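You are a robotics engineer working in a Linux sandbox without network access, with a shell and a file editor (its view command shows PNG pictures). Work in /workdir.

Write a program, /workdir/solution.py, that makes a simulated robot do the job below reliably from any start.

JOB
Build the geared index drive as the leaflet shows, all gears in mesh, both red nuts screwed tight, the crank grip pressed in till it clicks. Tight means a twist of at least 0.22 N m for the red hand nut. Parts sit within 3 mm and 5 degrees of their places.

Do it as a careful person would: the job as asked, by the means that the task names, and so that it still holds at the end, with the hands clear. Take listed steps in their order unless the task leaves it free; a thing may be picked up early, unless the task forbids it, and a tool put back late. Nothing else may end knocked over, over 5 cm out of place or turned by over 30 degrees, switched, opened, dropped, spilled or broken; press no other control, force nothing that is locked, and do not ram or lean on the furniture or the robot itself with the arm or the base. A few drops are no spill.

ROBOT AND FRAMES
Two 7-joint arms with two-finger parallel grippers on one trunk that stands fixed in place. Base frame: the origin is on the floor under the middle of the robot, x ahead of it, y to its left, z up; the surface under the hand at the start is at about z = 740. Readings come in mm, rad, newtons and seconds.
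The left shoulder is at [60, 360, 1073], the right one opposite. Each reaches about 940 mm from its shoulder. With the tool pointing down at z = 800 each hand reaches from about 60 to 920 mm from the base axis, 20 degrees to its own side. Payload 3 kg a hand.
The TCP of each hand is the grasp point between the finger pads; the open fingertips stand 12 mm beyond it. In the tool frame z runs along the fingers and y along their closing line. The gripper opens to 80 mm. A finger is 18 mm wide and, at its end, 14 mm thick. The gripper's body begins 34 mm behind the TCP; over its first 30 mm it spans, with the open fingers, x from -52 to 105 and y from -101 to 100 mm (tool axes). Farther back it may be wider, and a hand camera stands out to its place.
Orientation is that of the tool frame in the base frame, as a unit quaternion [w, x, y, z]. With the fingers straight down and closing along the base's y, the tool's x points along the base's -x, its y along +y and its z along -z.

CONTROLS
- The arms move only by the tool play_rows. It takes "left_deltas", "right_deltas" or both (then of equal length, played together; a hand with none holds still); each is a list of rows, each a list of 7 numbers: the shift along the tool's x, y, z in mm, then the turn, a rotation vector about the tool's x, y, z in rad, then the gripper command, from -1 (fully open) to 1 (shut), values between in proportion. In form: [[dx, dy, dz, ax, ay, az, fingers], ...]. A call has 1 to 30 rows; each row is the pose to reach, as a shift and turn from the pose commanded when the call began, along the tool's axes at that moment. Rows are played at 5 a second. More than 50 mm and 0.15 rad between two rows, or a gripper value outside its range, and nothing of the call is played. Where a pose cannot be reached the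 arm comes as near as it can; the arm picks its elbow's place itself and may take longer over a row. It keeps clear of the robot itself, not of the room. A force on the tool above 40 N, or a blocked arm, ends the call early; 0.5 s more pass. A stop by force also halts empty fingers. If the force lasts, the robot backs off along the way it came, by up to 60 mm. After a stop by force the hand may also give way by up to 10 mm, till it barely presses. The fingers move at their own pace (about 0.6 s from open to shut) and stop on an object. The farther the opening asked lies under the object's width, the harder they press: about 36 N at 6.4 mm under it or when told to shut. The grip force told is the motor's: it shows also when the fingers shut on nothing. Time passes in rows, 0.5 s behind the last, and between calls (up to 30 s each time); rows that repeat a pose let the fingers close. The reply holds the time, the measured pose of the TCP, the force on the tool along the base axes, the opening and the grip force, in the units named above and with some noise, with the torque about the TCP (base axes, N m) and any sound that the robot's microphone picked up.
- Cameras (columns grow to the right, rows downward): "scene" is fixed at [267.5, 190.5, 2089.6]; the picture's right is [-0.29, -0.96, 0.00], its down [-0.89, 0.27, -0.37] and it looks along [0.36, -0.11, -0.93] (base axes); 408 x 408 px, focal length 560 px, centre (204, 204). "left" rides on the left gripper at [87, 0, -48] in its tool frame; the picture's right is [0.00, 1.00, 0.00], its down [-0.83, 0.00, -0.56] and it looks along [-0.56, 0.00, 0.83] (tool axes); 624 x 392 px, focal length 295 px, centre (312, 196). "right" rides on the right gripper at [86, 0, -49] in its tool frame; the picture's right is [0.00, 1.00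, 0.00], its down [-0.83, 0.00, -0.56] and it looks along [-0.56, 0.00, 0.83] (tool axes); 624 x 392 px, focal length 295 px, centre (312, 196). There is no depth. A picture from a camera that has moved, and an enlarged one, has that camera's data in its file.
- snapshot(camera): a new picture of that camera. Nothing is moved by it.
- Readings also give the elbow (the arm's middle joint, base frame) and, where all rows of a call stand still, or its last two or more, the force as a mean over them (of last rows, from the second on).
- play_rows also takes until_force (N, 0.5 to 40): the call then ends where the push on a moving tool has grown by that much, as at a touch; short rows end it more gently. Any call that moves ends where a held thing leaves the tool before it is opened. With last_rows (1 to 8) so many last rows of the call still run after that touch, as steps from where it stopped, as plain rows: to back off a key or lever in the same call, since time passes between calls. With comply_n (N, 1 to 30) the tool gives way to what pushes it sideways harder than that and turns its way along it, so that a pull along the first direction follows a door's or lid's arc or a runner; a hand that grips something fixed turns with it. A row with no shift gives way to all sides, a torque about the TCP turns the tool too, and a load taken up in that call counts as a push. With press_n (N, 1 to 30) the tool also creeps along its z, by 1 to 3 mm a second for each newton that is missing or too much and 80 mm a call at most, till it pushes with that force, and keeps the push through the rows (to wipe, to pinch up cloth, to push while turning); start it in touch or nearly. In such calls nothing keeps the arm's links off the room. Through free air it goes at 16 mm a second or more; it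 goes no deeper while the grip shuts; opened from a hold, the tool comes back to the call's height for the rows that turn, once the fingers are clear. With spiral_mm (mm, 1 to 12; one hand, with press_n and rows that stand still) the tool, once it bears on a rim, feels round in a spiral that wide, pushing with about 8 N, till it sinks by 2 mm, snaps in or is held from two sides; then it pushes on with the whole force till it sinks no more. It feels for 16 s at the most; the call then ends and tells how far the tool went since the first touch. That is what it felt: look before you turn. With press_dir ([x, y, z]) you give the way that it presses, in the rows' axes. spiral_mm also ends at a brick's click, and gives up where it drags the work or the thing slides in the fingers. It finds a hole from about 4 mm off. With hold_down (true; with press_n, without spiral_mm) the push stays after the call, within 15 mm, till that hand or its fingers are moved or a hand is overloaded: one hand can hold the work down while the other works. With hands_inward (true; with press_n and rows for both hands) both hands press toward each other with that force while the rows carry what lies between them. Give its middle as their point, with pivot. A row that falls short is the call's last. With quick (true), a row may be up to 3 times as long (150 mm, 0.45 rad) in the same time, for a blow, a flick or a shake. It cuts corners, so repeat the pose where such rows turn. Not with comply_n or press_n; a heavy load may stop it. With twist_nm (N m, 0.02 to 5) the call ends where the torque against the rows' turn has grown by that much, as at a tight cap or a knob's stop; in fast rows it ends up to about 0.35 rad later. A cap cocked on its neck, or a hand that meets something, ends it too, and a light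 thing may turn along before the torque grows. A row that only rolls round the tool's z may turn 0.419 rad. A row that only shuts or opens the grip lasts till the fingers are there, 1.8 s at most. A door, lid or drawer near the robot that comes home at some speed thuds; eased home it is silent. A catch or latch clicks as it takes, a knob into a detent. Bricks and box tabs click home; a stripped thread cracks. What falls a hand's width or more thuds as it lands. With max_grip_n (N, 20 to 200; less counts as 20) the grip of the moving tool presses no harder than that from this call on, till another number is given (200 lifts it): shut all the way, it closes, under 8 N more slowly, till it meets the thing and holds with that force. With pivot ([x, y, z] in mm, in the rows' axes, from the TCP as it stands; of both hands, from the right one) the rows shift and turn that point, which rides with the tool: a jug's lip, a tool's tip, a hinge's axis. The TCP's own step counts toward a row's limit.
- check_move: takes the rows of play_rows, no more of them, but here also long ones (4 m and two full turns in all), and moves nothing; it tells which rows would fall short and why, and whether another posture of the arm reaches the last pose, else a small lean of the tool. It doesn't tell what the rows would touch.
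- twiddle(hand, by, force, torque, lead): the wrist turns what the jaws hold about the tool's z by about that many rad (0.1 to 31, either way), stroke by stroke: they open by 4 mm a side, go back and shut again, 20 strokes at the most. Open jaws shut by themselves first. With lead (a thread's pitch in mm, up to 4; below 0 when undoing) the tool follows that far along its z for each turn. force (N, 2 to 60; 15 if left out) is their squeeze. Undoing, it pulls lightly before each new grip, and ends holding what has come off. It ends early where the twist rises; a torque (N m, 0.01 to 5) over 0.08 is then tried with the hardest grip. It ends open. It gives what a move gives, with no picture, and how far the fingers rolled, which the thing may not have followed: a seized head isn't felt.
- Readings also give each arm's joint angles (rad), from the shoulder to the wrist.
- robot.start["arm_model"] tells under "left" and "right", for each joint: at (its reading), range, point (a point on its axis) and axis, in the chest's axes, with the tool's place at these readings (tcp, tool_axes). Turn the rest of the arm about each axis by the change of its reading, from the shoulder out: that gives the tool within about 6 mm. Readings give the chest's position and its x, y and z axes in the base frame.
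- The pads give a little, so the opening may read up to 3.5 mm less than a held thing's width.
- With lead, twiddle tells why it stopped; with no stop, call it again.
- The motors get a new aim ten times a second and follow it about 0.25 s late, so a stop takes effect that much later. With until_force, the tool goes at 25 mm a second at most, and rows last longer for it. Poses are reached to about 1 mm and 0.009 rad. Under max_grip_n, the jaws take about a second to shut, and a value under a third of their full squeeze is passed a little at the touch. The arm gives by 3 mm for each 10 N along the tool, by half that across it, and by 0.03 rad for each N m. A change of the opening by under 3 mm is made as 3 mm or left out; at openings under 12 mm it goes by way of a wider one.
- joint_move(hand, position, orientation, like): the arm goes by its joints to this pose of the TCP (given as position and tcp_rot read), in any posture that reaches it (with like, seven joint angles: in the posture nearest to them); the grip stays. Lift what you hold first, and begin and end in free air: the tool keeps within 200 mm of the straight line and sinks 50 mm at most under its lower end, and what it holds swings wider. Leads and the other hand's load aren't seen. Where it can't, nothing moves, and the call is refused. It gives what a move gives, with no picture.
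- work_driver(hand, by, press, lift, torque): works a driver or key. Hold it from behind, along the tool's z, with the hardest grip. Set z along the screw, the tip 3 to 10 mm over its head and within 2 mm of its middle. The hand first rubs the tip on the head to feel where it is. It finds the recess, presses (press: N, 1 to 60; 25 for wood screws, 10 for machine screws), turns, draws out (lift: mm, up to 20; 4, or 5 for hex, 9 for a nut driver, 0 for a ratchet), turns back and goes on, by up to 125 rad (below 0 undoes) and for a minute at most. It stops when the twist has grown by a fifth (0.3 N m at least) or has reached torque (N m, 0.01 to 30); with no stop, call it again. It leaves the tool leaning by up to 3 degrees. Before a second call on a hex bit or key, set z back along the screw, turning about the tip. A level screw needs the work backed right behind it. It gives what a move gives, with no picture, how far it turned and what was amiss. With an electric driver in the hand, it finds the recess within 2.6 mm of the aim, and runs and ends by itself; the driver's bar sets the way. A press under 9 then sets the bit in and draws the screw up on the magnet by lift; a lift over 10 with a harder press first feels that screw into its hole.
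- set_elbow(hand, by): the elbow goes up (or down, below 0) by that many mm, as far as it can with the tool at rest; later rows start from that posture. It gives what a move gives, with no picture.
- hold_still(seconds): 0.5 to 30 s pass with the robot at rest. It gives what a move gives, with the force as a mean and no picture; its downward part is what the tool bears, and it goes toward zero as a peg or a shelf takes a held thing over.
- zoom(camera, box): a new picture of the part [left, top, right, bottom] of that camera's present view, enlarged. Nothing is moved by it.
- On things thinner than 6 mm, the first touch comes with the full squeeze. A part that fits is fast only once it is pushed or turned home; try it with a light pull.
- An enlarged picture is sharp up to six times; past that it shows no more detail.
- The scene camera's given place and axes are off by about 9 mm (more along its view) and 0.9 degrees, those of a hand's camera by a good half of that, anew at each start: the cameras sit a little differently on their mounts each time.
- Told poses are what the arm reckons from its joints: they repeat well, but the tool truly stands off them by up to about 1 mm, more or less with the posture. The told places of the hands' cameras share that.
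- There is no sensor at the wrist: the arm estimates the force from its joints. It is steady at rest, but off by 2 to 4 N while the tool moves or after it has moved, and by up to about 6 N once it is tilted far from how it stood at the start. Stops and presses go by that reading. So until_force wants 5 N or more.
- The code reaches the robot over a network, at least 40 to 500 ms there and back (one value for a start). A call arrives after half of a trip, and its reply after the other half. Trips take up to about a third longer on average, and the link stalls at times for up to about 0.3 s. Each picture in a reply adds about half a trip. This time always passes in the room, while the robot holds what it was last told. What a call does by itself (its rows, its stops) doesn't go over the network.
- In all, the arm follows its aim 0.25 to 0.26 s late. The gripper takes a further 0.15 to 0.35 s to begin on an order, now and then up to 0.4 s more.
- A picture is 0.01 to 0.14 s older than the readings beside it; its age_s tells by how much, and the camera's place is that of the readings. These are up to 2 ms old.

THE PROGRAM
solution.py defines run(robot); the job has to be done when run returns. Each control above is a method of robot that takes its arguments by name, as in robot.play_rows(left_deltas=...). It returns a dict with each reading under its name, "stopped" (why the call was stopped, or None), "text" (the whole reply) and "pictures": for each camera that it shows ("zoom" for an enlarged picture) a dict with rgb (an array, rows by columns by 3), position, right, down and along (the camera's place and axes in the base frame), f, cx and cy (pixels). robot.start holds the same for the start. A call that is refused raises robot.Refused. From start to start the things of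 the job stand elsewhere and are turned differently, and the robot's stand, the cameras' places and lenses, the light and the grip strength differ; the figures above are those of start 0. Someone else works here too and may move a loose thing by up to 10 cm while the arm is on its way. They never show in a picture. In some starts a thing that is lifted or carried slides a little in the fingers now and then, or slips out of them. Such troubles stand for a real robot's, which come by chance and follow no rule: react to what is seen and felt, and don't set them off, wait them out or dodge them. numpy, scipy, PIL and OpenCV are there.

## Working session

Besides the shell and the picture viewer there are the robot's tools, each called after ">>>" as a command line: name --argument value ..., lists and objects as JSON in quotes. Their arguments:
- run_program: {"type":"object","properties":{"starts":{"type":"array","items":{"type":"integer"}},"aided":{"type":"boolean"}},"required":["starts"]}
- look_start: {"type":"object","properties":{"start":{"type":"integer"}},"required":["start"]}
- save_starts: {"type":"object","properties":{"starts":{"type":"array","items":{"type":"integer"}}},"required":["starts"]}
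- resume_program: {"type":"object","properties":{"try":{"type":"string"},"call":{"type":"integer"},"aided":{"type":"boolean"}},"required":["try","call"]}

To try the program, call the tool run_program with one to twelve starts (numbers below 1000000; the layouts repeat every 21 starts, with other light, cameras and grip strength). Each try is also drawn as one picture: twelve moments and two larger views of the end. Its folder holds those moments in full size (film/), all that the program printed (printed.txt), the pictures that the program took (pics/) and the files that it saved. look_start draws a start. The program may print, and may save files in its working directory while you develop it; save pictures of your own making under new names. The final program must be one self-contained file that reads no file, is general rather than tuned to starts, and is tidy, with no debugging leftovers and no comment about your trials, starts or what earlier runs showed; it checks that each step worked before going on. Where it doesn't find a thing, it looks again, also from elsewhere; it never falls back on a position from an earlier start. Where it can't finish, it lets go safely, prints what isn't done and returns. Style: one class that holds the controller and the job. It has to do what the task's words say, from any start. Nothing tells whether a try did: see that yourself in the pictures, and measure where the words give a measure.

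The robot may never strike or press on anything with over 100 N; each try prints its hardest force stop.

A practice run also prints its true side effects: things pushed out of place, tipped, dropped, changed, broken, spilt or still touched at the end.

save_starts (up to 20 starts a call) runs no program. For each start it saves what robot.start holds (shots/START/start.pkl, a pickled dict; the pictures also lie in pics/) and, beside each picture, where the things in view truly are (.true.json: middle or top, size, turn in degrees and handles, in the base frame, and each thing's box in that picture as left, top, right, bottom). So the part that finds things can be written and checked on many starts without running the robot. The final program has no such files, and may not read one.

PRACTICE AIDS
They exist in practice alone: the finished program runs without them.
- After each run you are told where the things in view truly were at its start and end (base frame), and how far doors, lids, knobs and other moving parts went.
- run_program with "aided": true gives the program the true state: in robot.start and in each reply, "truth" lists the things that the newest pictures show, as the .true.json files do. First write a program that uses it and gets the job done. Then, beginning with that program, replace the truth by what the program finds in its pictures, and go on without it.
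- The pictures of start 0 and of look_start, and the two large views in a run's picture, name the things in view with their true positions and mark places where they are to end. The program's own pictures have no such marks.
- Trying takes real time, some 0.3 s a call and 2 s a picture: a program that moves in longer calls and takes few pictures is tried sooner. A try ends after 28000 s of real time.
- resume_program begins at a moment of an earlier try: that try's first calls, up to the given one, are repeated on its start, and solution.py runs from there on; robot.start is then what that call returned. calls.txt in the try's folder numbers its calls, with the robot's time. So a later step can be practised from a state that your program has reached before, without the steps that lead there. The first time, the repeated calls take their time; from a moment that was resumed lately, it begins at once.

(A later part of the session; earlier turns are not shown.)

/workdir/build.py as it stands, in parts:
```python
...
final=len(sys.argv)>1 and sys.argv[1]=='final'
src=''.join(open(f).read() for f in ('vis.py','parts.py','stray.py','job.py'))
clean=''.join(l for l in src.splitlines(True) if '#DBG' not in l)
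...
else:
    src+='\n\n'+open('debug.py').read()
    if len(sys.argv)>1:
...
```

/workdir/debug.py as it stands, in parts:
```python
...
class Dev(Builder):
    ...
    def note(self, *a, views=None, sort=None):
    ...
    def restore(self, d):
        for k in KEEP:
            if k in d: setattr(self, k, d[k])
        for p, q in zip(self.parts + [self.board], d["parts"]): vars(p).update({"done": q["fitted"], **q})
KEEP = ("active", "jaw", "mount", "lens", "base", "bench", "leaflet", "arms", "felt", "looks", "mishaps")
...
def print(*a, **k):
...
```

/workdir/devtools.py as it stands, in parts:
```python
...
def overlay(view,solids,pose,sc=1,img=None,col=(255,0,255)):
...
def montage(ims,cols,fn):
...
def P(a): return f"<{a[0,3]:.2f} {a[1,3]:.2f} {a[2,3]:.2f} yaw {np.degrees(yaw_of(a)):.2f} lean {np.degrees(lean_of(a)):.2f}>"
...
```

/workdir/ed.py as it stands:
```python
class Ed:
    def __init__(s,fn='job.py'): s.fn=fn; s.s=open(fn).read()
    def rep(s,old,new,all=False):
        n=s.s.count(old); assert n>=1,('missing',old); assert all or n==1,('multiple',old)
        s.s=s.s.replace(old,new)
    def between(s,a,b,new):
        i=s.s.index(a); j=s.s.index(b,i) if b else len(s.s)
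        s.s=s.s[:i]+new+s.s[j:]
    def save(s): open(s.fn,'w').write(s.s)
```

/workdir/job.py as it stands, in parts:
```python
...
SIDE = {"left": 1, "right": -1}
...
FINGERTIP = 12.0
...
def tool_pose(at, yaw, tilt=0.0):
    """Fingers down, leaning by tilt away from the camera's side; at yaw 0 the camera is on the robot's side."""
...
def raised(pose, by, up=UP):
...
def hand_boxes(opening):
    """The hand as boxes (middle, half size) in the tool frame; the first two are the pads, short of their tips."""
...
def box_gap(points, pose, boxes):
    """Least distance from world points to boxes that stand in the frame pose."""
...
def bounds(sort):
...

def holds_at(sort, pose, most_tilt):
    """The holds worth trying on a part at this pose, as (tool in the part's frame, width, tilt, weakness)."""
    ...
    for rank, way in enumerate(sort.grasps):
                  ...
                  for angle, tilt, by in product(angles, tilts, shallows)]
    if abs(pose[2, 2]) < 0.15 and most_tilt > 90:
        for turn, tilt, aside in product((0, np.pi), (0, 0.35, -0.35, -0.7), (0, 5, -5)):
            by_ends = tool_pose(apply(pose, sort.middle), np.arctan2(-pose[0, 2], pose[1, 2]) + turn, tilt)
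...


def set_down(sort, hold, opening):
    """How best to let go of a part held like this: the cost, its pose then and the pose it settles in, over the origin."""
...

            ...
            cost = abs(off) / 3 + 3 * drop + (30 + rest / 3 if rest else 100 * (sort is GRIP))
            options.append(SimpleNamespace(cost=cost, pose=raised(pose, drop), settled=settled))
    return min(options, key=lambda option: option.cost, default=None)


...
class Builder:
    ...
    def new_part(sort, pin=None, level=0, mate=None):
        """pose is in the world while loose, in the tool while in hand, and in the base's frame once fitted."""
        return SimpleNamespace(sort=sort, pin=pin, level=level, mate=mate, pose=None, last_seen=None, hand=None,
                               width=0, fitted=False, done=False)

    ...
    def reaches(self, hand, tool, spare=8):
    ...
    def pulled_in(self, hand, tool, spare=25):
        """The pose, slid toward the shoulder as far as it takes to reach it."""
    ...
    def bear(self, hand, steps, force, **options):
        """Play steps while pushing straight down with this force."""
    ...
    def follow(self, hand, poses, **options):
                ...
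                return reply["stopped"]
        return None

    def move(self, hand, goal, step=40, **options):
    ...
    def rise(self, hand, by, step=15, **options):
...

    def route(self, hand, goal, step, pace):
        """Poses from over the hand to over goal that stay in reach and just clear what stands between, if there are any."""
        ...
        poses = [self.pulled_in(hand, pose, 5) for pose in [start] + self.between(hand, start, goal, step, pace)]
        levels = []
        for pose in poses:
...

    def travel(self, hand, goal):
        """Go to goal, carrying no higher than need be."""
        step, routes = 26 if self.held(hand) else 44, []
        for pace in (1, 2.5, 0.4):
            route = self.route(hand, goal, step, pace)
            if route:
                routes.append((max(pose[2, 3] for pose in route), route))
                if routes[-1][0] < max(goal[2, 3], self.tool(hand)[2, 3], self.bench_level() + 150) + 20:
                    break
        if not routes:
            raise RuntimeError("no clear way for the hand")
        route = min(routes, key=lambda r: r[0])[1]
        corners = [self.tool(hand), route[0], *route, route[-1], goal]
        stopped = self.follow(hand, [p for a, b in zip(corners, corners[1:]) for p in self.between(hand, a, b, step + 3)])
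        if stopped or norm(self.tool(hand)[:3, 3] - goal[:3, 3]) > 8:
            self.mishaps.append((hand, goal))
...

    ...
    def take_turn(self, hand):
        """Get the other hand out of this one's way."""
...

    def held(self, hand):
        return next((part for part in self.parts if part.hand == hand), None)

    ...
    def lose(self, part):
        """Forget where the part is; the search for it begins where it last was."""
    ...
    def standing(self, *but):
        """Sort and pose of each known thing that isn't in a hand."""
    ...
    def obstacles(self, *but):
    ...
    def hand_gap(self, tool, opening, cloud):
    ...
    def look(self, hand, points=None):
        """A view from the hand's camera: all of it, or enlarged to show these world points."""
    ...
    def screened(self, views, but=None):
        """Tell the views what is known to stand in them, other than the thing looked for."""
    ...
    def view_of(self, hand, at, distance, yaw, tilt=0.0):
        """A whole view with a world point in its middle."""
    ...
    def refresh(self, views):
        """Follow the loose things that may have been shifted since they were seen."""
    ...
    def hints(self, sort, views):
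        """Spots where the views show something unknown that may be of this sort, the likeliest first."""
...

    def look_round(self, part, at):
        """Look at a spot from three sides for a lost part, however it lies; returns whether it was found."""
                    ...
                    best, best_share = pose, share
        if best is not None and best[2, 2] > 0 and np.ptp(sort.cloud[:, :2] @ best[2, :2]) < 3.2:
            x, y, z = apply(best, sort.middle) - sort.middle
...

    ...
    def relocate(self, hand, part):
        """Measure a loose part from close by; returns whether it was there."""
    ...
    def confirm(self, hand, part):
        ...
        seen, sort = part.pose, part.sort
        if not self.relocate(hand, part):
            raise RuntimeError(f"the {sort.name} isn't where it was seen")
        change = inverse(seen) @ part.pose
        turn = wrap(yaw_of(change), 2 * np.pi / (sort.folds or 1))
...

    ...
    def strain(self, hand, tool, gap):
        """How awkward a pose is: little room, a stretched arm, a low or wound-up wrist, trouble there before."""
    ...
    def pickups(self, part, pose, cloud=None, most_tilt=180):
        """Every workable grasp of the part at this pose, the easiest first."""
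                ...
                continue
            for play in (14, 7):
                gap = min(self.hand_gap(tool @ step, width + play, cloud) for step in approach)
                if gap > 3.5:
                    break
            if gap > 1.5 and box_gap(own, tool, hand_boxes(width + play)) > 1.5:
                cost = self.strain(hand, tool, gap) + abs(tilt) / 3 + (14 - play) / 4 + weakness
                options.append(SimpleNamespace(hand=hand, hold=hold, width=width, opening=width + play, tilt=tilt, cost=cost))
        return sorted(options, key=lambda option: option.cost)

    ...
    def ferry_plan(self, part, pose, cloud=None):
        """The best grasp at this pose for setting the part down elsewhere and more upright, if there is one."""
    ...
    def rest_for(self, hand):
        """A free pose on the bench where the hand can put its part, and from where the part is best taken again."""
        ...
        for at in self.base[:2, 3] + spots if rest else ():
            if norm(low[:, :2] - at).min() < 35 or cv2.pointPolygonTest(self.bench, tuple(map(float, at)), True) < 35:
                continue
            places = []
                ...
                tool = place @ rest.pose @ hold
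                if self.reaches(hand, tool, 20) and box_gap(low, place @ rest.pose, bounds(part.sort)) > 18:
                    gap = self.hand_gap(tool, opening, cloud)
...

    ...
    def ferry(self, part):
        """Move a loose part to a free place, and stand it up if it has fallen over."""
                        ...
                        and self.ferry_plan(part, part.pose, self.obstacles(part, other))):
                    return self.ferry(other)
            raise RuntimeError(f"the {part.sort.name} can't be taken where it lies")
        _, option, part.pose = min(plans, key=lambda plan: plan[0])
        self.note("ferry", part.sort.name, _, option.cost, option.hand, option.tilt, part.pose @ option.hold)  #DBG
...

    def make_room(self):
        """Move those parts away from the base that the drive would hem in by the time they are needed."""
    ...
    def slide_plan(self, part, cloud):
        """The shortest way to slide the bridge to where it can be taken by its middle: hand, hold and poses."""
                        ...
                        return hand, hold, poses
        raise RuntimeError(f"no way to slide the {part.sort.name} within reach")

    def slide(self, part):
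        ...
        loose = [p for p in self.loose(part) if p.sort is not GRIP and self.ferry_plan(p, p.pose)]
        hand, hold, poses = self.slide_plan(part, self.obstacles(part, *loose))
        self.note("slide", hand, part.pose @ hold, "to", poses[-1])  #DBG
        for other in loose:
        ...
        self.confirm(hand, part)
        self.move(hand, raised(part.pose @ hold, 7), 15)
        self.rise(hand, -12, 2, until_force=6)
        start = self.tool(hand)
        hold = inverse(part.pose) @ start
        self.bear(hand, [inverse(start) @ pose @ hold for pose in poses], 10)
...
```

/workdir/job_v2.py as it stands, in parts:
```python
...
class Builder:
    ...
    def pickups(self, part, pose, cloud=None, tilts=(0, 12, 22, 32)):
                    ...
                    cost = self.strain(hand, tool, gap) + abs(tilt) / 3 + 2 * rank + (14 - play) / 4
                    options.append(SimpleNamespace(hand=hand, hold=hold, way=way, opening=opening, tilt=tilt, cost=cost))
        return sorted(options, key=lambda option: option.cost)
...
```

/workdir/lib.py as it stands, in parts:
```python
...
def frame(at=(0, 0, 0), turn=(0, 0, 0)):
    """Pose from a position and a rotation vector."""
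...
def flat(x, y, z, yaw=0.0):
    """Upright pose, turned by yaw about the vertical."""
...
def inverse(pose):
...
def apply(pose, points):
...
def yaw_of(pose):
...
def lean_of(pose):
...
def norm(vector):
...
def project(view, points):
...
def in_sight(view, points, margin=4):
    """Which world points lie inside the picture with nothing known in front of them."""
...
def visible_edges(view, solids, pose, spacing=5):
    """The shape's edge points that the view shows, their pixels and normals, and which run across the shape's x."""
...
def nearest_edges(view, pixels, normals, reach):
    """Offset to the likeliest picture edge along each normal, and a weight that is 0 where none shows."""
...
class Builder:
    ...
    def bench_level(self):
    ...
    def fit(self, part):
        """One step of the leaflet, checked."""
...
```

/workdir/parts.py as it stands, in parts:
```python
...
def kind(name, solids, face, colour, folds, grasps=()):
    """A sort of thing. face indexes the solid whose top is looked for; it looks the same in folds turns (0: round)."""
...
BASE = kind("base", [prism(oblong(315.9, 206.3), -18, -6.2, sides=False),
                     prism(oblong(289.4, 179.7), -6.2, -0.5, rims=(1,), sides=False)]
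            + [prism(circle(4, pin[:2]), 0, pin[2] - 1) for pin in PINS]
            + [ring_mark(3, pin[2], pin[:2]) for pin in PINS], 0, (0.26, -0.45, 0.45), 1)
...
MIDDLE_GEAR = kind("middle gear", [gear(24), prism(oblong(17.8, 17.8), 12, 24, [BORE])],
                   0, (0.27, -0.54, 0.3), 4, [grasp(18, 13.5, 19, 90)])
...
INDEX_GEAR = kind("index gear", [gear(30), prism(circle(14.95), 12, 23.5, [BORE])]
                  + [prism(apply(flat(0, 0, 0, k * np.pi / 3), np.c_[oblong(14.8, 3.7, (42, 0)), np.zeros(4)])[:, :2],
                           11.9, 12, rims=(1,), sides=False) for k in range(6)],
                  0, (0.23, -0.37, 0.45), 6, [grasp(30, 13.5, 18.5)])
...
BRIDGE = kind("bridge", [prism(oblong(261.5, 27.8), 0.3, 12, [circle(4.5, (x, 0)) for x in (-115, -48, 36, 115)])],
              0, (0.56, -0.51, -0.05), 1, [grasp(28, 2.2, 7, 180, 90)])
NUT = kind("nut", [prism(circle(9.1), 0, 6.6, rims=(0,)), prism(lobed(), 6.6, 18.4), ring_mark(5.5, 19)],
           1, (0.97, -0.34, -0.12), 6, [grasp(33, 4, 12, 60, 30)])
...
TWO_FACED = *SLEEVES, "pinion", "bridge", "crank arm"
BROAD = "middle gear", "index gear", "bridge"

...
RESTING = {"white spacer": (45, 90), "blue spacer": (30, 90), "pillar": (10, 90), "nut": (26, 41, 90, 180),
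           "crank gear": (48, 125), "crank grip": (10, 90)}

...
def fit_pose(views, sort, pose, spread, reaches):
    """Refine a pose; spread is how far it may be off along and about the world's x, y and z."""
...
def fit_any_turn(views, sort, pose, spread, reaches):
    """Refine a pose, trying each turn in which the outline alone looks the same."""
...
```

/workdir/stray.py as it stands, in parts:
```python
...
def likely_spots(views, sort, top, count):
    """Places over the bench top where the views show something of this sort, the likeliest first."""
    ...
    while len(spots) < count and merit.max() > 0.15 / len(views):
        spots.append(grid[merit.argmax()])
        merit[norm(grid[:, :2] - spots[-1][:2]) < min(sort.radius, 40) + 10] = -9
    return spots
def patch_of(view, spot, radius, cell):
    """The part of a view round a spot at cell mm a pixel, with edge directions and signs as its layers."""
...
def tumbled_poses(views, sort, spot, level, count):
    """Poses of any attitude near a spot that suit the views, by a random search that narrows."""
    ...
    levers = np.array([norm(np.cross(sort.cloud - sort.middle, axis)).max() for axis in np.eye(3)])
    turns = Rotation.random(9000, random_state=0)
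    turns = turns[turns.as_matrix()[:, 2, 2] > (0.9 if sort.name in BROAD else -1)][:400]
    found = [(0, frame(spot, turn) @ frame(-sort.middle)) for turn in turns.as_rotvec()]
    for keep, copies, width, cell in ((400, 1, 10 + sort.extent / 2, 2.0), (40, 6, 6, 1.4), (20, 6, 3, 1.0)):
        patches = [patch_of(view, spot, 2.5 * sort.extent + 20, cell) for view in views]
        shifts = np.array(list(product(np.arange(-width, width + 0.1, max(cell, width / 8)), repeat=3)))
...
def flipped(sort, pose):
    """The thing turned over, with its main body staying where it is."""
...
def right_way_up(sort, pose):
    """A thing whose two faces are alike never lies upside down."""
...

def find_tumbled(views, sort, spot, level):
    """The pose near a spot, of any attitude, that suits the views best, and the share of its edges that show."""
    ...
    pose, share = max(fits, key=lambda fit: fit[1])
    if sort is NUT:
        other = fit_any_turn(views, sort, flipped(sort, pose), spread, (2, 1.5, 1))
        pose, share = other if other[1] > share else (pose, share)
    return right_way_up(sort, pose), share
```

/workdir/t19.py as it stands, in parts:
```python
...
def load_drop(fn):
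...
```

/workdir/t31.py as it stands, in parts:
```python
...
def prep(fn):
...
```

View /tmp/m.png

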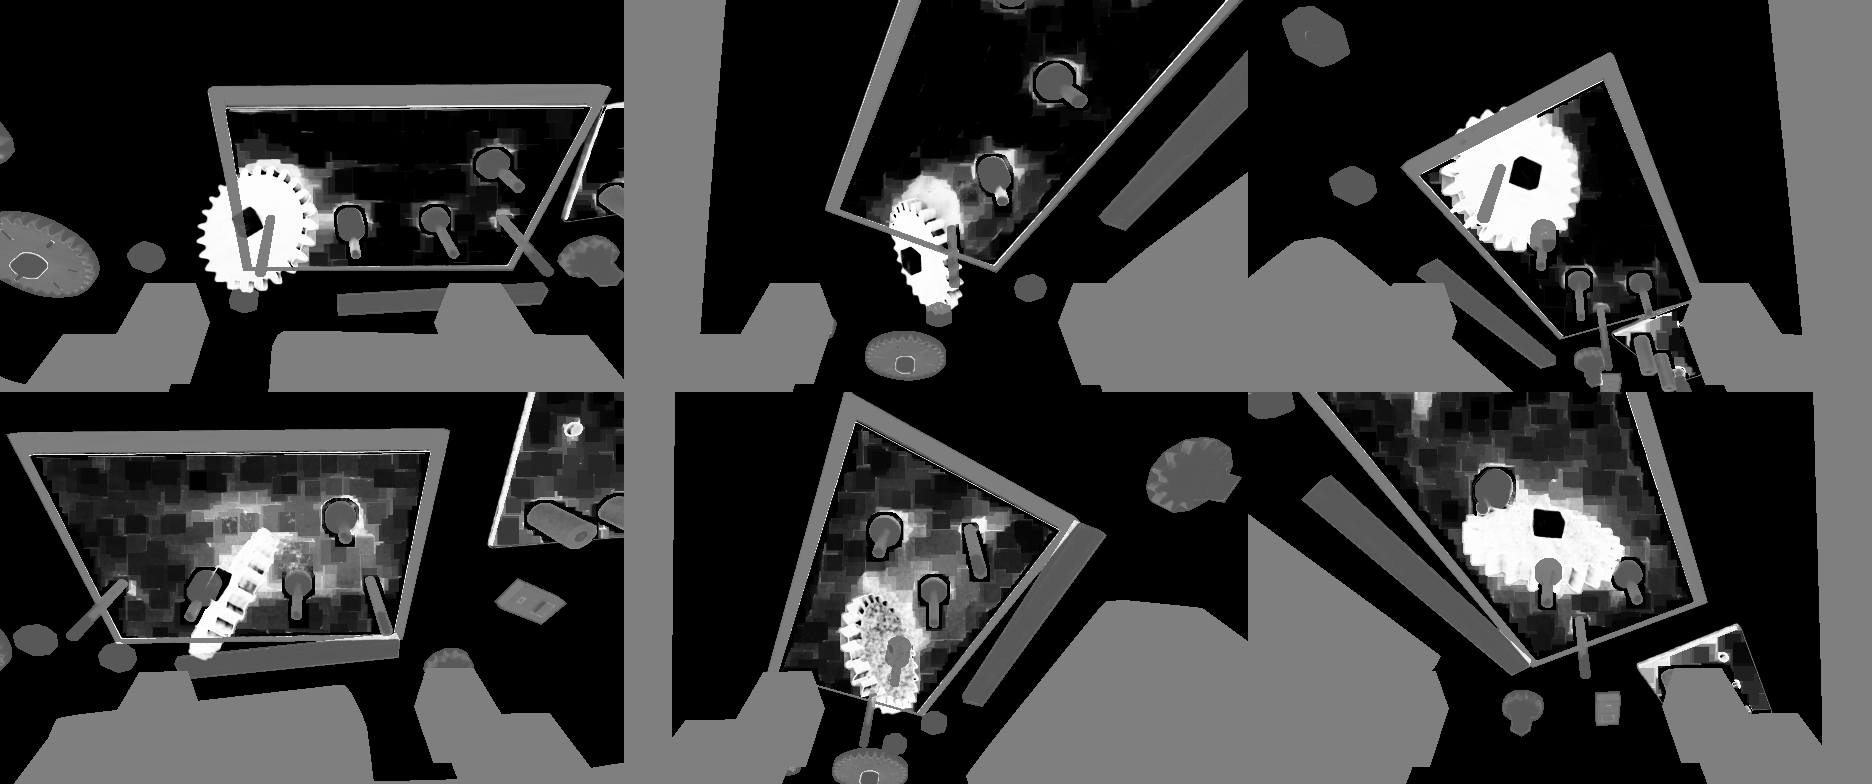

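```bash
cd /workdir && cat t20.py | head -30; python3 - <<'EOF'
import pickle,glob
from t20 import *
for f in sorted(glob.glob('runs/018_start*/drop*.pkl')):
    b,vs,part,T,d=load_drop(f)
    if part.sort.name in BROAD: print(f,part.sort.name,d['answer']['centre'],d['answer']['tilt'])
EOF
```

```text
from t19 import *
def bench_points(b):
    p=b.bench.reshape(-1,2); p=ring_samples(np.float64(p),20)[0]; return np.c_[p,np.full(len(p),b.bench_level())]
if __name__=='__main__':
    ims=[]
    for c in sys.argv[1:]:
        b,vs,part,T,d=load_drop(f'runs/018_start{c[:2]}/drop{c[3:]}.pkl'); b.screened(vs)
        v=vs[0]; s=signs_of(v,part.sort,bench_points(b),b.leaflet)
        im=np.dstack([(s*127+127)]*3).astype(np.uint8); p=project(v,np.array(d['answer']['centre'])); cv2.circle(im,tuple(p.round().astype(int)),40,(255,0,0))
        cv2.putText(im,part.sort.name,(5,20),0,.7,(255,255,0),2)
        ims+=[cv2.resize(x,None,fx=.55,fy=.55,interpolation=cv2.INTER_AREA) for x in (v.image.astype(np.uint8),im)]
    montage(ims,4,'pics/m.png')
runs/018_start42/drop02.pkl index gear [765.0, -291.0, 752.0] 0
runs/018_start42/drop12.pkl middle gear [691.0, -54.0, 770.0] 1
runs/018_start43/drop04.pkl index gear [802.0, -156.0, 771.0] 0
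runs/018_start44/drop08.pkl middle gear [693.0, 15.0, 770.0] 0
runs/018_start44/drop09.pkl index gear [827.0, -183.0, 764.0] 12
runs/018_start45/drop02.pkl middle gear [817.0, -305.0, 764.0] 180
runs/018_start46/drop05.pkl index gear [803.0, -182.0, 764.0] 11
runs/018_start46/drop10.pkl middle gear [653.0, -28.0, 770.0] 0
runs/018_start47/drop00.pkl middle gear [669.0, -34.0, 770.0] 0
runs/018_start48/drop00.pkl index gear [733.0, -179.0, 754.0] 170
runs/018_start49/drop02.pkl middle gear [575.0, -18.0, 752.0] 180
runs/018_start49/drop07.pkl index gear [703.0, -197.0, 752.0] 180
```

```bash
cd /workdir && cat main_drop.py | head -74; for c in 45 48 49; do grep -i "drop" runs/018_start$c/log.txt | grep "gear" | cut -c1-220; done
```

```text
def pack(w): return dict(image=cv2.imencode('.png', w.image.clip(0,255).round().astype(np.uint8))[1], told=w.told, pose=w.pose, f=w.f, centre=w.centre, size=w.size, tool=w.tool)
NAMES={'short white spacer':'white spacer','tall blue spacer':'blue spacer','walnut pinion':'pinion','marked index gear':'index gear','beech pillar':'pillar','cherry bridge':'bridge','red hand nut':'nut','drive base':'base'}
def run(robot):
    b = begin(robot)
    seed = int(abs(robot.start["left_position"][0] * 10 + robot.start["right_position"][1] * 1000))
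    rng = np.random.default_rng(seed)
    try:
        b.survey()
        b.park("right")
        at = np.array([rng.uniform(560, 800), rng.uniform(0, 400), 770])
        b.travel("left", tool_pose(at + [0, 0, 130], 0))
        bearing = b.roll("left", b.tool("left"))[1]
        for tilt in (-65, -50, -30, 35, 50, 65):
            res = []
            for off in range(-180, 180, 30):
                goal = tool_pose(at, bearing + np.radians(off), np.radians(tilt))
                back = inverse(b.tool("left"))
                ps = b.between("left", b.tool("left"), goal, 40)[::-2][::-1][-30:]
                r = robot.check_move(left_deltas=[[*map(float, (back @ p)[:3, 3]), *map(float, turn_of(back @ p)), -1] for p in ps])
                ok = "every row is in reach" in r["text"]
                res.append(("ok" if ok else "NO") + ("+" if b.reaches("left", goal) else "-"))
                if not ok and b.reaches("left", goal): b.log("   why", tilt, off, r["text"][:260].replace("\n", " "))
            b.log("MAP", at.round(), tilt, " ".join(res))
        order = [p for p in b.parts if p.sort is not BRIDGE]
        order = [order[i] for i in rng.permutation(len(order))]
        k = 0
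        for part in order:
            try:
                options = b.pickups(part, part.pose)
                if not options: continue
                o = options[0]
                b.pick(part, o)
                hand = o.hand
                pin = apply(b.base, (*part.pin[:2], 0))
                here = b.pose_of(part)[:3, 3]
                for _ in range(50):
                    t = rng.uniform(0, 1) ** 1.3
                    xy = here[:2] + t * (pin[:2] - here[:2]) + rng.normal(0, 20, 2)
                    tilt = rng.uniform(-20, 45) if part.sort.radius < 40 else 0
                    tool = tool_pose((*xy, 760), heading(b.tool(hand)), np.radians(tilt))
                    cloud = b.obstacles()
                    while b.gap(hand, tool, cloud) < 16: tool = raised(tool, 10)
                    tool = raised(tool, rng.uniform(0, 60))
                    if b.reaches(hand, tool, 20): break
                b.travel(hand, tool)
                b.lose(part); b.set_jaws(hand, 80)
                b.call("hold_still", seconds=2)
                spot = np.r_[part.last_seen[:2], 760]
                b.rise(hand, max(0, 930 - b.tool(hand)[2, 3]))
                hand = "left" if spot[1] > b.base[1, 3] - 130 else "right"
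                b.take_turn(hand)
                views = []; truth = []
                for yaw in (0, 1.1, -1.1):
                    tool = tool_pose((0, 0, 0), yaw)
                    camera = tool @ b.lens[hand] @ b.mount[hand]
                    b.jaw[hand] = 80.0
                    b.travel(hand, b.pulled_in(hand, frame(spot - 260 * camera[:3, 2] - camera[:3, 3]) @ tool))
                    views.append(b.look(hand)); truth.append(b.state.get("truth"))
                    r = robot.snapshot(camera="scene"); truth.append(r.get("truth"))
                pickle.dump(dict(state=b.dump(), views=[pack(v) for v in views], truth=truth, index=[p is part for p in b.parts].index(True), hand=hand), open(f"drop{k:02d}.pkl", "wb"))
                mine = [t for t in truth[-1] if NAMES.get(t["name"], t["name"]) == part.sort.name]
                b.log("DROP", k, part.sort.name, part.last_seen.round(), [(t["centre"], t["tilt"]) for t in mine])
                for t in mine:
                    if not any(p.pose is not None and norm(p.pose[:2, 3] - t["centre"][:2]) < 8 for p in b.parts):
                        h = np.array(t["size"]) / 2
                        b.felt = np.vstack([b.felt, np.array(list(product((-1, 0, 1), repeat=3))) * [h[:2].max() * .7, h[:2].max() * .7, 0] + [*t["centre"][:2], t["foot_top_z"][1]]])
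                k += 1
            except (RuntimeError, robot.Refused) as e:
                b.log("trouble", e)
                for hand in SIDE:
                    if b.held(hand): b.lose(b.held(hand)); b.set_jaws(hand, 80)
                b.recover(1)
    except Exception:
        print(traceback.format_exc())
DROP 2 middle gear [719. -15. 908.] [([817.0, -305.0, 764.0], 180)]
DROP 9 crank gear [729. 182. 876.] [([587.0, 152.0, 758.0], 125)]
DROP 0 index gear [789. -81. 877.] [([733.0, -179.0, 754.0], 170)]
DROP 1 crank gear [744. 233. 842.] [([810.0, 313.0, 758.0], 125)]
DROP 2 middle gear [712. -40. 893.] [([575.0, -18.0, 752.0], 180)]
DROP 7 index gear [764. -83. 914.] [([703.0, -197.0, 752.0], 180)]
DROP 8 crank gear [655. 161. 828.] [([588.0, 120.0, 760.0], 0)]
```

```bash
cd /workdir && cp stray.py stray_v2.py && cat > e2.py <<'EOF'
from ed import Ed
e=Ed('stray.py')
e.rep('''        spots.append(grid[merit.argmax()])
''','''        near = (norm(grid - grid[merit.argmax()]) < 1.5 * sort.extent) & (merit > 0.7 * merit.max())
        spots.append(grid[near].mean(0) if sort.name in BROAD else grid[merit.argmax()])
''')
e.rep('''    turns = Rotation.random(9000, random_state=0)
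    turns = turns[turns.as_matrix()[:, 2, 2] > (0.9 if sort.name in BROAD else -1)][:400]
    found = [(0, frame(spot, turn) @ frame(-sort.middle)) for turn in turns.as_rotvec()]
    for keep, copies, width, cell in ((400, 1, 10 + sort.extent / 2, 2.0), (40, 6, 6, 1.4), (20, 6, 3, 1.0)):
''','''    turns = Rotation.random(400, random_state=0).as_rotvec()
    rounds = [(400, 1, 10 + sort.extent / 2, 2.0), (40, 6, 6, 1.4), (20, 6, 3, 1.0)]
    if sort.name in BROAD:
        turns = np.vstack([turns, [(0, 0, yaw) for yaw in np.arange(0, sort.pitch, 0.05)]])
        rounds[:1] = (500, 1, 36, 4.0), (30, 6, 16, 3.0), (25, 6, 10, 2.0)
    found = [(0, frame(spot, turn) @ frame(-sort.middle)) for turn in turns]
    for keep, copies, width, cell in rounds:
''')
e.rep('patches = [patch_of(view, spot, 2.5 * sort.extent + 20, cell) for view in views]','patches = [patch_of(view, spot, min(2.5 * sort.extent + 20, sort.extent + 90), cell) for view in views]')
e.save()
EOF
python3 e2.py; python3 build.py; cat > t32.py <<'EOF'
import os; os.environ['OMP_NUM_THREADS']='1'; os.environ['OPENBLAS_NUM_THREADS']='1'
from t31 import *
cv2.setNumThreads(1)
ims=[]
for fn in sys.argv[1:]:
    d,b,vs,sort,top=prep(fn); t=time.time()
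    s=likely_spots(vs,sort,top,4)[0]
    pose,share=find_tumbled(vs,sort,s,b.bench_level())
    print(fn,s.round(),'%.2f'%share,apply(pose,sort.middle).round(),P(pose),round(time.time()-t),flush=True)
    ims+=[overlay(v,sort.solids,pose) for v in vs]
montage(ims,3,'/tmp/m.png')
EOF
(python3 t32.py runs/020_start69/o018.pkl runs/020_start72/o022.pkl &  python3 t21.py 42/02 42/12 44/08 44/09 45/02 46/05 48/00 49/07; wait)
```

```text
runs/020_start69/o018.pkl [715. -39. 774.] 0.94 [727. -52. 801.] <717.16 -55.37 808.15 yaw -78.48 lean 123.96> 19
42/02 index gear   t  0 v3  28s OK0.91(s15 e0.7 t0)
runs/020_start72/o022.pkl [721.  79. 787.] 0.82 [722.  62. 809.] <729.03 71.83 809.00 yaw 141.66 lean 89.89> 20
42/12 middle gear  t  1 v3  19s OK0.79(s16 e1.2 t-0)
44/08 middle gear  t  0 v3  19s OK0.91(s6 e1.1 t0)
44/09 index gear   t 12 v3  27s OK0.86(s2 e1.2 t-0)
45/02 middle gear  t180 v2  19s --0.51(s28 e35.0 t-30)
46/05 index gear   t 11 v3  27s OK0.93(s5 e1.1 t0)
48/00 index gear   t170 v3  28s --0.56(s18 e12.2 t-160)
49/07 index gear   t180 v3  28s OK0.92(s24 e1.9 t-0)
```

```bash
cd /workdir && python3 - <<'EOF'
from ed import Ed
e=Ed('stray.py')
e.rep('    if sort is NUT:\n','    if sort in (NUT, MIDDLE_GEAR, INDEX_GEAR):\n'.replace('sort in (NUT, MIDDLE_GEAR, INDEX_GEAR)','sort.name in ("nut", "middle gear", "index gear")'))
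e.rep('''        pose, share = other if other[1] > share else (pose, share)
''','''        print("flip", share, other[1])  #DBG
        pose, share = other if other[1] > share else (pose, share)
''')
e.save()
EOF
python3 build.py; (python3 t32.py runs/020_start69/o018.pkl runs/020_start72/o022.pkl runs/020_start69/o022.pkl &  python3 t21.py 42/12 45/02 48/00 49/02 47/00; wait)
```

```text
flip 0.7905200204309931 0.8247989793408871
42/12 middle gear  t  1 v3  20s --0.82(s16 e11.3 t178)
flip 0.936097283561795 0.9202852909523793
runs/020_start69/o018.pkl [715. -39. 774.] 0.94 [727. -52. 801.] <717.16 -55.37 808.15 yaw -78.48 lean 123.96> 20
flip 0.5103255175802581 0.44480214349039676
45/02 middle gear  t180 v2  20s --0.51(s28 e35.0 t-30)
flip 0.8208557053335587 0.7397744267147645
runs/020_start72/o022.pkl [721.  79. 787.] 0.82 [722.  62. 809.] <729.03 71.83 809.00 yaw 141.66 lean 89.89> 20
flip 0.9447406860051858 0.8967679630448526
runs/020_start69/o022.pkl [718. -41. 771.] 0.94 [727. -52. 801.] <717.51 -55.34 808.07 yaw -87.79 lean 124.00> 21
flip 0.5621069371483995 0.9280612537786337
48/00 index gear   t170 v3  29s OK0.93(s18 e0.7 t0)
flip 0.7539163857451725 0.9265909194715244
49/02 middle gear  t180 v3  20s OK0.93(s20 e0.9 t-0)
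flip 0.8400581179640132 0.8560631046078279
47/00 middle gear  t  0 v3  21s --0.86(s12 e12.4 t180)
```

```bash
cd /workdir && python3 - <<'EOF'
from ed import Ed
e=Ed('stray.py')
e.between('def find_tumbled(',None,'''def hub_evidence(views, sort, pose):
    """How many more of the edges round a gear's hub show than would by chance."""
    total = 0.0
    for view in views:
        points, pixels, normals, _ = visible_edges(view, sort.solids, pose, 1.5)
        hub = norm(points[:, :2]) < 20
        if hub.any():
            offsets, weight = nearest_edges(view, pixels[hub], normals[hub], 3)
            total += np.sum((np.abs(offsets) < 1) * np.minimum(1, 2 * weight) - 0.35)
    return total


def find_tumbled(views, sort, spot, level):
    """The pose near a spot, of any attitude, that suits the views best, and the share of its edges that show."""
    spread = 4, 4, 4, *[min(0.2, 5 / sort.radius)] * 3
    fits = [fit_pose(views, sort, pose, spread, (3, 2, 1.5)) for pose in tumbled_poses(views, sort, spot, level, 8)]
    fits = [fit_any_turn(views, sort, pose, spread, (2, 1.5, 1)) for pose, _ in sorted(fits, key=lambda f: -f[1])[:3]]
    pose, share = max(fits, key=lambda fit: fit[1])
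    if sort is NUT:
        other = fit_any_turn(views, sort, flipped(sort, pose), spread, (2, 1.5, 1))
        pose, share = other if other[1] > share else (pose, share)
    elif sort.name in BIG_GEARS:
        turns = np.arange(0, 2 * np.pi / sort.folds - 0.01, sort.pitch)
        poses = [side @ flat(0, 0, 0, turn) for side in (pose, flipped(sort, pose)) for turn in turns]
        print("flip", np.round([hub_evidence(views, sort, p) for p in poses]))  #DBG
        pose = max(poses, key=lambda pose: hub_evidence(views, sort, pose))
        pose, share = fit_pose(views, sort, pose, spread, (2, 1.5, 1))
    return right_way_up(sort, pose), share
''')
e.save()
e=Ed('parts.py')
e.rep('BROAD = "middle gear", "index gear", "bridge"','BIG_GEARS = "middle gear", "index gear"\nBROAD = *BIG_GEARS, "bridge"')
e.save()
EOF
python3 build.py; (python3 t32.py runs/020_start69/o018.pkl runs/020_start72/o022.pkl runs/020_start69/o022.pkl;python3 t21.py 44/09 49/07 &  python3 t21.py 42/12 48/00 49/02 47/00 46/10 43/04; wait)
```

```text
flip [  0.   0.   0.   0.   0.   0.  44.  95. 226.  90.  25.  17.]
runs/020_start69/o018.pkl [715. -39. 774.] 0.92 [717. -55. 808.] <726.54 -52.05 801.40 yaw -61.43 lean 56.00> 21
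flip [144.  59.  37.  42.  58.  80. -40. -41. -39. -41. -30. -35.]
runs/020_start72/o022.pkl [721.  79. 787.] 0.82 [722.  62. 809.] <729.03 71.83 809.00 yaw 141.66 lean 89.89> 21
flip [  0.   0.   0.   0.   0.   0.  10.  27.  86. 221.  63.   4.]
runs/020_start69/o022.pkl [718. -41. 771.] 0.90 [718. -55. 808.] <726.87 -51.98 801.33 yaw -61.43 lean 55.97> 21
flip [173.  34. -11. -36. -22.  30.   0.   0.   0.   0.   0.   0.]
42/12 middle gear  t  1 v3  21s OK0.79(s16 e1.2 t-0)
flip [238. 234. 237. 235. 237.   0.   0.   0.   0.   0.]
44/09 index gear   t 12 v3  29s OK0.86(s2 e1.2 t-0)
flip [-120. -119. -122. -119. -121.    0.    0.    0.    0.    0.]
48/00 index gear   t170 v3  29s OK0.92(s18 e0.7 t0)
flip [  0.   0.   0.   0.   0. -90. -91. -94. -93. -93.]
49/07 index gear   t180 v3  27s OK0.92(s24 e1.9 t-0)
flip [-71. -78. -76. -81. -86. -90.   0.   0.   0.   0.   0.   0.]
49/02 middle gear  t180 v3  20s OK0.92(s20 e0.9 t-0)
flip [199.  70.   6.  -1.   7.  59.   0.   0.   0.   0.   0.   0.]
47/00 middle gear  t  0 v3  22s OK0.84(s12 e1.4 t0)
flip [217.  75.  24.  11.  11.  67.   0.   0.   0.   0.   0.   0.]
46/10 middle gear  t  0 v3  20s OK0.89(s21 e0.9 t0)
flip [261. 264. 262. 262. 265.   0.   0.   0.   0.   0.]
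43/04 index gear   t  0 v3  29s OK0.71(s20 e0.9 t0)
```

```bash
cd /workdir && cat > e3.py <<'EOF'
from ed import Ed
e=Ed('stray.py')
e.rep('''        print("flip", np.round([hub_evidence(views, sort, p) for p in poses]))  #DBG
''','')
e.save()
e=Ed('parts.py')
e.rep('''           "crank gear": (48, 125), "crank grip": (10, 90)}''','''           "crank gear": (48, 125), "crank grip": (10, 90), "middle gear": (76,), "index gear": (76,)}''')
e.save()
e=Ed('job.py')
e.rep('''def holds_at(sort, pose, most_tilt):''','''def rim_holds(sort):
    """Holds of a big gear by the tips of two teeth, with the fingers pointing toward its middle."""
    spread = (3 if sort is MIDDLE_GEAR else 2.5) * sort.pitch
    width, depth = 2 * sort.radius * np.sin(spread) + 1.5, sort.radius * np.cos(spread + sort.pitch) + 3.5
    for angle, tilt, turn in product(spread + np.arange(0, 6.28, sort.pitch), range(36, 145, 4), (0, np.pi)):
        slant = np.cos(np.radians(tilt))
        tips = flat(0, 0, 0, angle) @ tool_pose((-depth - 9 * abs(slant), 0, 6 - 5 * slant), 0, np.radians(tilt))
        yield tips @ frame((0, 0, -FINGERTIP), (0, 0, turn)), width, tilt, 6


def holds_at(sort, pose, most_tilt):''')
e.rep('''    if abs(pose[2, 2]) < 0.15 and most_tilt > 90:
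''','''    if sort.name in BIG_GEARS and lean_of(pose) > 0.3 and most_tilt > 90:
        holds += [hold for hold in rim_holds(sort) if abs((pose @ hold[0])[2, 1]) < 0.2]
    elif abs(pose[2, 2]) < 0.15 and most_tilt > 90 and sort is not BRIDGE:
''')
e.rep('''            options.append(SimpleNamespace(cost=cost, pose=raised(pose, drop), settled=settled))''','''            foot = sort.cloud[apply(pose, sort.cloud)[:, 2] < 0.3].mean(0)
            pose = frame((*(apply(settled, foot) - apply(pose, foot))[:2], drop)) @ pose
            options.append(SimpleNamespace(cost=cost, pose=pose, settled=settled))''')
e.rep('''opening=width + play, tilt=tilt, cost=cost))''','''opening=opening, tilt=tilt, cost=cost))''')
e.between('''            for play in (14, 7):''','''                options.append(SimpleNamespace(hand=hand, hold=hold''','''            for play in (14, 7):
                opening = min(width + play, 80)
                gap = min(self.hand_gap(tool @ step, opening, cloud) for step in approach)
                if gap > 3.5:
                    break
            if gap > 1.5 and box_gap(own, tool, hand_boxes(opening)) > 1.5:
                cost = self.strain(hand, tool, gap) + abs(tilt) / 3 + (14 - play) / 4 + weakness
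''')
e.rep('''            if norm(low[:, :2] - at).min() < 35 or cv2.pointPolygonTest(self.bench, tuple(map(float, at)), True) < 35:
                continue''','''            if min(norm(low[:, :2] - at).min(), self.inland(at)) < np.clip(part.sort.radius + 10, 35, 60):
                continue''')
e.rep('''                if self.reaches(hand, tool, 20) and box_gap(low, place @ rest.pose, bounds(part.sort)) > 18:''','''                room = min(box_gap(low, place @ pose, bounds(part.sort)) for pose in (rest.pose, rest.settled))
                if self.reaches(hand, tool, 20) and room > 18:''')
e.rep('''    def held(self, hand):''','''    def inland(self, at):
        """How far a spot is from the bench top's edge."""
        return cv2.pointPolygonTest(self.bench, (float(at[0]), float(at[1])), True)

    def held(self, hand):''')
# bulged routes
e.between('    def route(self, hand, goal, step, pace):','        levels = []','''    def route(self, hand, goal, step, pace, bend):
        """Poses from over the hand to over goal that stay in reach and just clear what stands between, if there are any."""
        start, cloud = self.tool(hand), self.obstacles()
        poses = [start] + self.between(hand, start, goal, step, pace)
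        shifts = -bend * np.sin(np.linspace(0, np.pi, len(poses)))
        poses = [self.pulled_in(hand, frame((x, 0, 0)) @ pose, 5) for pose, x in zip(poses, shifts)]
        if bend and min(self.inland(pose[:2, 3]) for pose in poses) < 70:
            return None
''')
e.between('    def travel(self, hand, goal):','        corners = [','''    def travel(self, hand, goal):
        """Go to goal, carrying no higher than need be: round the front of the pins rather than over them."""
        step, ways, routes = 44, [(1, 0), (2.5, 0), (0.4, 0)], []
        if self.held(hand):
            step, ways = 26, ways + [(1, 60), (1, 110)] * int(norm((goal - self.tool(hand))[:2, 3]) > 150)
        for pace, bend in ways:
            if route := self.route(hand, goal, step, pace, bend):
                heights = np.array([pose[2, 3] for pose in route]) - self.bench_level()
                routes.append((heights.mean() + bend / 15 + 2 * (pace != 1), route))
                if not self.held(hand) and heights.max() < max(heights[0], heights[-1], 150) + 20:
                    break
        if not routes:
            raise RuntimeError("no clear way for the hand")
        route = min(routes, key=lambda r: r[0])[1]
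''')
# look_round
e.between('''    def look_round(self, part, at):''','''        if best is not None and best[2, 2] > 0''','''    def identify(self, hand, part, views, spot):
        """The likeliest pose of a lost part near a spot, checked in an enlarged picture, and how sure it is."""
        sort = part.sort
        showing = [view for view in views if np.all(np.abs(project(view, spot) - view.centre) < view.size / 2)]
        if len(showing) < 2:
            return None, 0
        pose, share = find_tumbled(showing, sort, spot, self.bench_level())
        self.note("tumbled", sort.name, share, pose, "spot", spot, views=showing, sort=sort)  #DBG
        middle = apply(pose, sort.middle)
        if any(norm(apply(other, kind.middle) - middle) < 10 for kind, other in self.standing(BASE, self.board)):
            return None, 0
        if share > 0.42 and sort.name not in BROAD and in_sight(views[-1], apply(pose, sort.cloud)).mean() > 0.6:
            showing = self.screened([self.look(hand, apply(pose, sort.cloud))]) + showing
            for _ in range(2):
                pose, share = fit_any_turn(showing, sort, pose, (2, 2, 2, 0.15, 0.15, 0.15), (3, 2, 1.5, 1))
            self.note("checked", sort.name, share, pose, views=showing, sort=sort)  #DBG
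        doubts = sum(norm(middle - other) < 6 for other in part.doubts) + np.any(norm(self.leaflet - middle) < 14)
        return pose, share - 0.15 * doubts

    def look_round(self, part, at):
        """Look at a spot from three sides for a lost part, however it lies; returns whether it was found."""
        sort, hand = part.sort, "left" if at[1] > self.base[1, 3] - 110 else "right"
        views = self.refresh([self.view_of(hand, at, 260, yaw) for yaw in (-1.1, 1.1, 0)])
        best, best_share = None, 0.6
        for spot in self.hints(sort, views):
            pose, share = self.identify(hand, part, views, spot)
            if share > best_share:
                best, best_share = pose, share
            if best_share > 0.76:
                break
''')
e.rep('''last_seen=None, hand=None,
                               width=0,''','''last_seen=None, doubts=[],
                               hand=None, width=0,''')
# nudge
e.rep('''            raise RuntimeError(f"the {part.sort.name} can't be taken where it lies")
''','''            return self.nudge(part)
''')
e.rep('''    def make_room(self):''','''    def nudge(self, part):
        """Draw a part that can't be taken away from what hems it in, or topple it, with the fingertips on its top."""
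        pose, own, cloud = part.pose, apply(part.pose, part.sort.cloud), self.obstacles(part)
        middle = apply(pose, part.sort.middle)
        cloud = cloud[(norm(cloud[:, :2] - middle[:2]) < 300) & (cloud[:, 2] > own[:, 2].min() + 3)]
        tools = []
        for hand, spot, yaw, tilt in product(SIDE, (own[own[:, 2] > own[:, 2].max() - 2].mean(0), middle),
                                             np.radians(range(0, 360, 30)), (0, 0.35, 0.7)):
            top = own[norm(own[:, :2] - spot[:2]) < 12, 2].max()
            tool = tool_pose((*spot[:2], top), yaw, -tilt) @ frame((9 * (tilt > 0), 0, -FINGERTIP))
            if self.reaches(hand, tool) and box_gap(own, raised(tool, 3), hand_boxes(0)) > 1:
                tools.append((self.strain(hand, tool, self.hand_gap(tool, 0, cloud)) + 8 * tilt, hand, tool))
        options = []
        for (cost, hand, tool), angle in product(sorted(tools, key=lambda t: t[0])[:12], np.radians(range(0, 360, 20))):
            way = np.array([np.cos(angle), np.sin(angle), 0])
            steps = [frame(by * way) for by in (0, 12, 25, 40)]
            if (self.inland(middle + 40 * way) > 45 and self.reaches(hand, steps[-1] @ tool)
                    and min(self.hand_gap(step @ tool, 0, cloud) for step in steps) > 1):
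                room = sum(min(box_gap(cloud, step @ pose, bounds(part.sort)), 12) for step in steps[1:])
                topples = -10 * (way @ pose[:3, 2]) * (abs(pose[2, 2]) < 0.3)
                options.append((cost - room - topples + 4 * way[0], hand, tool, way))
        part.doubts.append(middle)
        self.lose(part)
        if not options:
            raise RuntimeError(f"the {part.sort.name} can't be taken where it lies")
        _, hand, tool, way = min(options, key=lambda option: option[0])
        self.note("nudge", part.sort.name, hand, tool, way, _)  #DBG
        self.mishaps.append((hand, tool))
        self.take_turn(hand)
        self.jaw[hand] = 0.0
        self.travel(hand, raised(tool, 30))
        self.drag(hand, tool, [frame(by * way) for by in range(4, 41, 4)], 5)

    def drag(self, hand, tool, moves, force):
        """Set the fingertips on a part, at about this pose, and bear on it through moves made in the world's frame."""
        self.move(hand, raised(tool, 7), 15)
        self.rise(hand, -12, 2, until_force=6)
        start = self.tool(hand)
        self.bear(hand, [inverse(start) @ move @ start for move in moves], force)
        self.note("dragged", self.tool(hand), self.state[f"{hand}_contact_force"])  #DBG
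        moved = self.tool(hand) @ inverse(start)
        self.rise(hand, 90)
        return moved

    def make_room(self):''')
e.between('''        self.move(hand, raised(part.pose @ hold, 7), 15)
        self.rise(hand, -12, 2, until_force=6)
        start = self.tool(hand)
        hold = inverse(part.pose) @ start''','''        self.relocate(hand, part)

    def in_place''','''        pose = self.drag(hand, part.pose @ hold, [pose @ inverse(part.pose) for pose in poses], 10) @ part.pose
        part.pose = flat(*pose[:2, 3], self.bench_level(), yaw_of(pose))
''')
e.rep('''        raise RuntimeError(f"no way to slide the {part.sort.name} within reach")
''','''        return None
''')
e.rep('''        hand, hold, poses = self.slide_plan(part, self.obstacles(part, *loose))
''','''        plan = self.slide_plan(part, self.obstacles(part, *loose))
        if plan is None:
            return self.ferry(part)
        hand, hold, poses = plan
''')
e.rep('''                self.ferry(other)
                return
        self.take_turn(hand)''','''                return self.ferry(other)
        self.take_turn(hand)''')
e.save()
e=Ed('debug.py')
e.rep('{"done": q["fitted"], **q}','{"done": q["fitted"], "doubts": [], **q}')
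e.save()
EOF
python3 e3.py; python3 build.py; cat t25.py | head -30; cat > t33.py <<'EOF'
from t31 import *
cv2.setNumThreads(1)
def plan(b,part,pose):
    part.pose=pose; t=time.time()
    pl=b.ferry_plan(part,pose)
    if not pl: print('no plan',len(b.pickups(part,pose))); return
    o=pl[1]; rest=set_down(part.sort,o.hold,o.opening)
    print(part.sort.name,P(pose),'->',o.hand,'tilt',o.tilt,'w',round(o.width,1),round(o.cost,1),P(pose@o.hold),'rest',P(rest.pose),round(time.time()-t))
    part.hand,part.pose=o.hand,inverse(o.hold); b.state[o.hand+'_gripper_width']=o.width
    try: r=b.rest_for(o.hand); print('   rest',P(r),'tool',P(r@o.hold),round(time.time()-t))
    except RuntimeError as x: print(x)
    part.hand=None; part.pose=None
for fn in ('runs/020_start69/o018.pkl','runs/020_start72/o022.pkl'):
    d,b,vs,sort,top=prep(fn)
    pose,share=find_tumbled(vs,sort,likely_spots(vs,sort,top,4)[0],b.bench_level())
    plan(b,b.parts[3],pose)
    for at in ((580,-20,764),(650,-200,764),(690,20,782)):
        plan(b,b.parts[3],flat(*at,0.3)@frame(turn=(np.pi,0,0)))
    for at in ((600,-200,763.5),(690,0,781.5)):
        plan(b,b.parts[6],flat(*at,0.3)@frame(turn=(np.pi,0,0)))
EOF
python3 t33.py
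```

```text
from devtools import *
import sys,time
for s in sys.argv[1:]:
    d=pickle.load(open(f'runs/017_start{s}/ck00.pkl','rb')); d.pop('start'); b=builder_from(d); out=[]; t=time.time()
    for p in b.parts:
        plan=b.direct_plan(p,p.pose)
        if plan: out.append(f'{p.sort.name[:7]}:D{plan[1].tilt}')
        elif p.sort is BRIDGE: out.append('slide')
        else:
            f=b.ferry_plan(p,p.pose); out.append(f'{p.sort.name[:7]}:F{f[1].tilt}' if f else f'{p.sort.name}:NONE{p.pose[:2,3].round()}')
        p.pose=inverse(b.base)@b.seats(p)[0]; p.fitted=True
    print(s,f'{time.time()-t:.0f}s',*out,flush=True)
middle gear <726.54 -52.05 801.40 yaw -61.43 lean 56.00> -> right tilt -12 w 18 4.0 <705.49 -59.45 816.79 yaw -139.56 lean 135.46> rest <0.00 0.00 0.00 yaw 0.00 lean 0.00> 1
   rest <600.16 -190.19 740.53 yaw -75.17 lean 0.00> tool <600.44 -190.12 767.64 yaw -165.17 lean 168.00> 2
middle gear <580.00 -20.00 764.00 yaw 17.19 lean 180.00> -> left tilt 128 w 74.5 51.3 <559.33 -59.18 762.31 yaw 62.19 lean 128.00> rest <26.18 -26.18 49.13 yaw 29.59 lean 74.00> 3
   rest <626.26 -216.45 789.66 yaw 29.42 lean 74.00> tool <618.80 -208.94 832.72 yaw 134.83 lean 126.00> 3
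middle gear <650.00 -200.00 764.00 yaw 17.19 lean 180.00> -> right tilt 128 w 74.5 51.6 <682.50 -230.11 762.31 yaw 137.19 lean 128.00> rest <-18.59 -32.20 49.34 yaw -20.96 lean 74.00> 2
   rest <636.11 -180.67 789.88 yaw 113.87 lean 74.00> tool <625.87 -183.38 832.93 yaw -165.17 lean 126.00> 2
middle gear <690.00 20.00 782.00 yaw 17.19 lean 180.00> -> left tilt 128 w 74.5 50.2 <659.89 -12.50 780.31 yaw 47.19 lean 128.00> rest <32.37 -18.69 49.60 yaw 34.48 lean 74.00> 6
   rest <626.51 -216.70 790.14 yaw 19.31 lean 74.00> tool <619.05 -209.19 833.19 yaw 134.83 lean 126.00> 6
index gear <600.00 -200.00 763.50 yaw 17.19 lean 180.00> -> right tilt 128 w 65.1 51.8 <594.05 -134.50 761.81 yaw -84.81 lean 128.00> rest <-9.51 44.73 60.72 yaw 8.65 lean 74.00> 5
   rest <719.92 -180.82 801.25 yaw -81.52 lean 74.00> tool <703.77 -184.20 864.94 yaw -168.17 lean 126.00> 5
index gear <690.00 0.00 781.50 yaw 17.19 lean 180.00> -> left tilt 128 w 65.1 50.1 <656.31 -56.48 779.81 yaw 59.19 lean 128.00> rest <34.08 -30.69 60.86 yaw 30.98 lean 74.00> 22
   rest <709.15 -220.98 801.39 yaw 30.81 lean 74.00> tool <696.92 -209.90 865.08 yaw 137.83 lean 126.00> 22
middle gear <729.03 71.83 809.00 yaw 141.66 lean 89.89> -> left tilt 38 w 18 15.3 <711.38 49.46 810.73 yaw 64.48 lean 127.47> rest <-0.12 0.00 3.54 yaw 0.00 lean 4.00> 3
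   rest <599.55 -190.97 743.32 yaw 134.99 lean 4.00> tool <599.76 -191.18 771.87 yaw 134.99 lean 146.00> 3
middle gear <580.00 -20.00 764.00 yaw 17.19 lean 180.00> -> left tilt 128 w 74.5 50.5 <559.33 -59.18 762.31 yaw 62.19 lean 128.00> rest <26.18 -26.18 49.13 yaw 29.59 lean 74.00> 3
   rest <625.64 -217.07 788.91 yaw 29.58 lean 74.00> tool <618.16 -209.58 831.96 yaw 134.99 lean 126.00> 3
middle gear <650.00 -200.00 764.00 yaw 17.19 lean 180.00> -> right tilt 128 w 74.5 50.2 <682.50 -230.11 762.31 yaw 137.19 lean 128.00> rest <-18.59 -32.20 49.34 yaw -20.96 lean 74.00> 2
   rest <635.39 -181.27 789.13 yaw 114.03 lean 74.00> tool <625.16 -184.01 832.18 yaw -165.01 lean 126.00> 2
middle gear <690.00 20.00 782.00 yaw 17.19 lean 180.00> -> left tilt 128 w 74.5 50.1 <669.33 -19.18 780.31 yaw 62.19 lean 128.00> rest <26.18 -26.18 49.13 yaw 29.59 lean 74.00> 6
   rest <625.64 -217.07 788.91 yaw 29.58 lean 74.00> tool <618.16 -209.58 831.96 yaw 134.99 lean 126.00> 6
index gear <600.00 -200.00 763.50 yaw 17.19 lean 180.00> -> right tilt 128 w 65.1 50.9 <594.05 -134.50 761.81 yaw -84.81 lean 128.00> rest <-9.51 44.73 60.72 yaw 8.65 lean 74.00> 5
   rest <744.21 -181.39 800.50 yaw -81.37 lean 74.00> tool <728.06 -184.82 864.18 yaw -168.01 lean 126.00> 5
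index gear <690.00 0.00 781.50 yaw 17.19 lean 180.00> -> left tilt 128 w 65.1 49.9 <656.31 -56.48 779.81 yaw 59.19 lean 128.00> rest <34.08 -30.69 60.86 yaw 30.98 lean 74.00> 22
   rest <708.54 -221.58 800.64 yaw 30.96 lean 74.00> tool <696.28 -210.54 864.32 yaw 137.99 lean 126.00> 22
```

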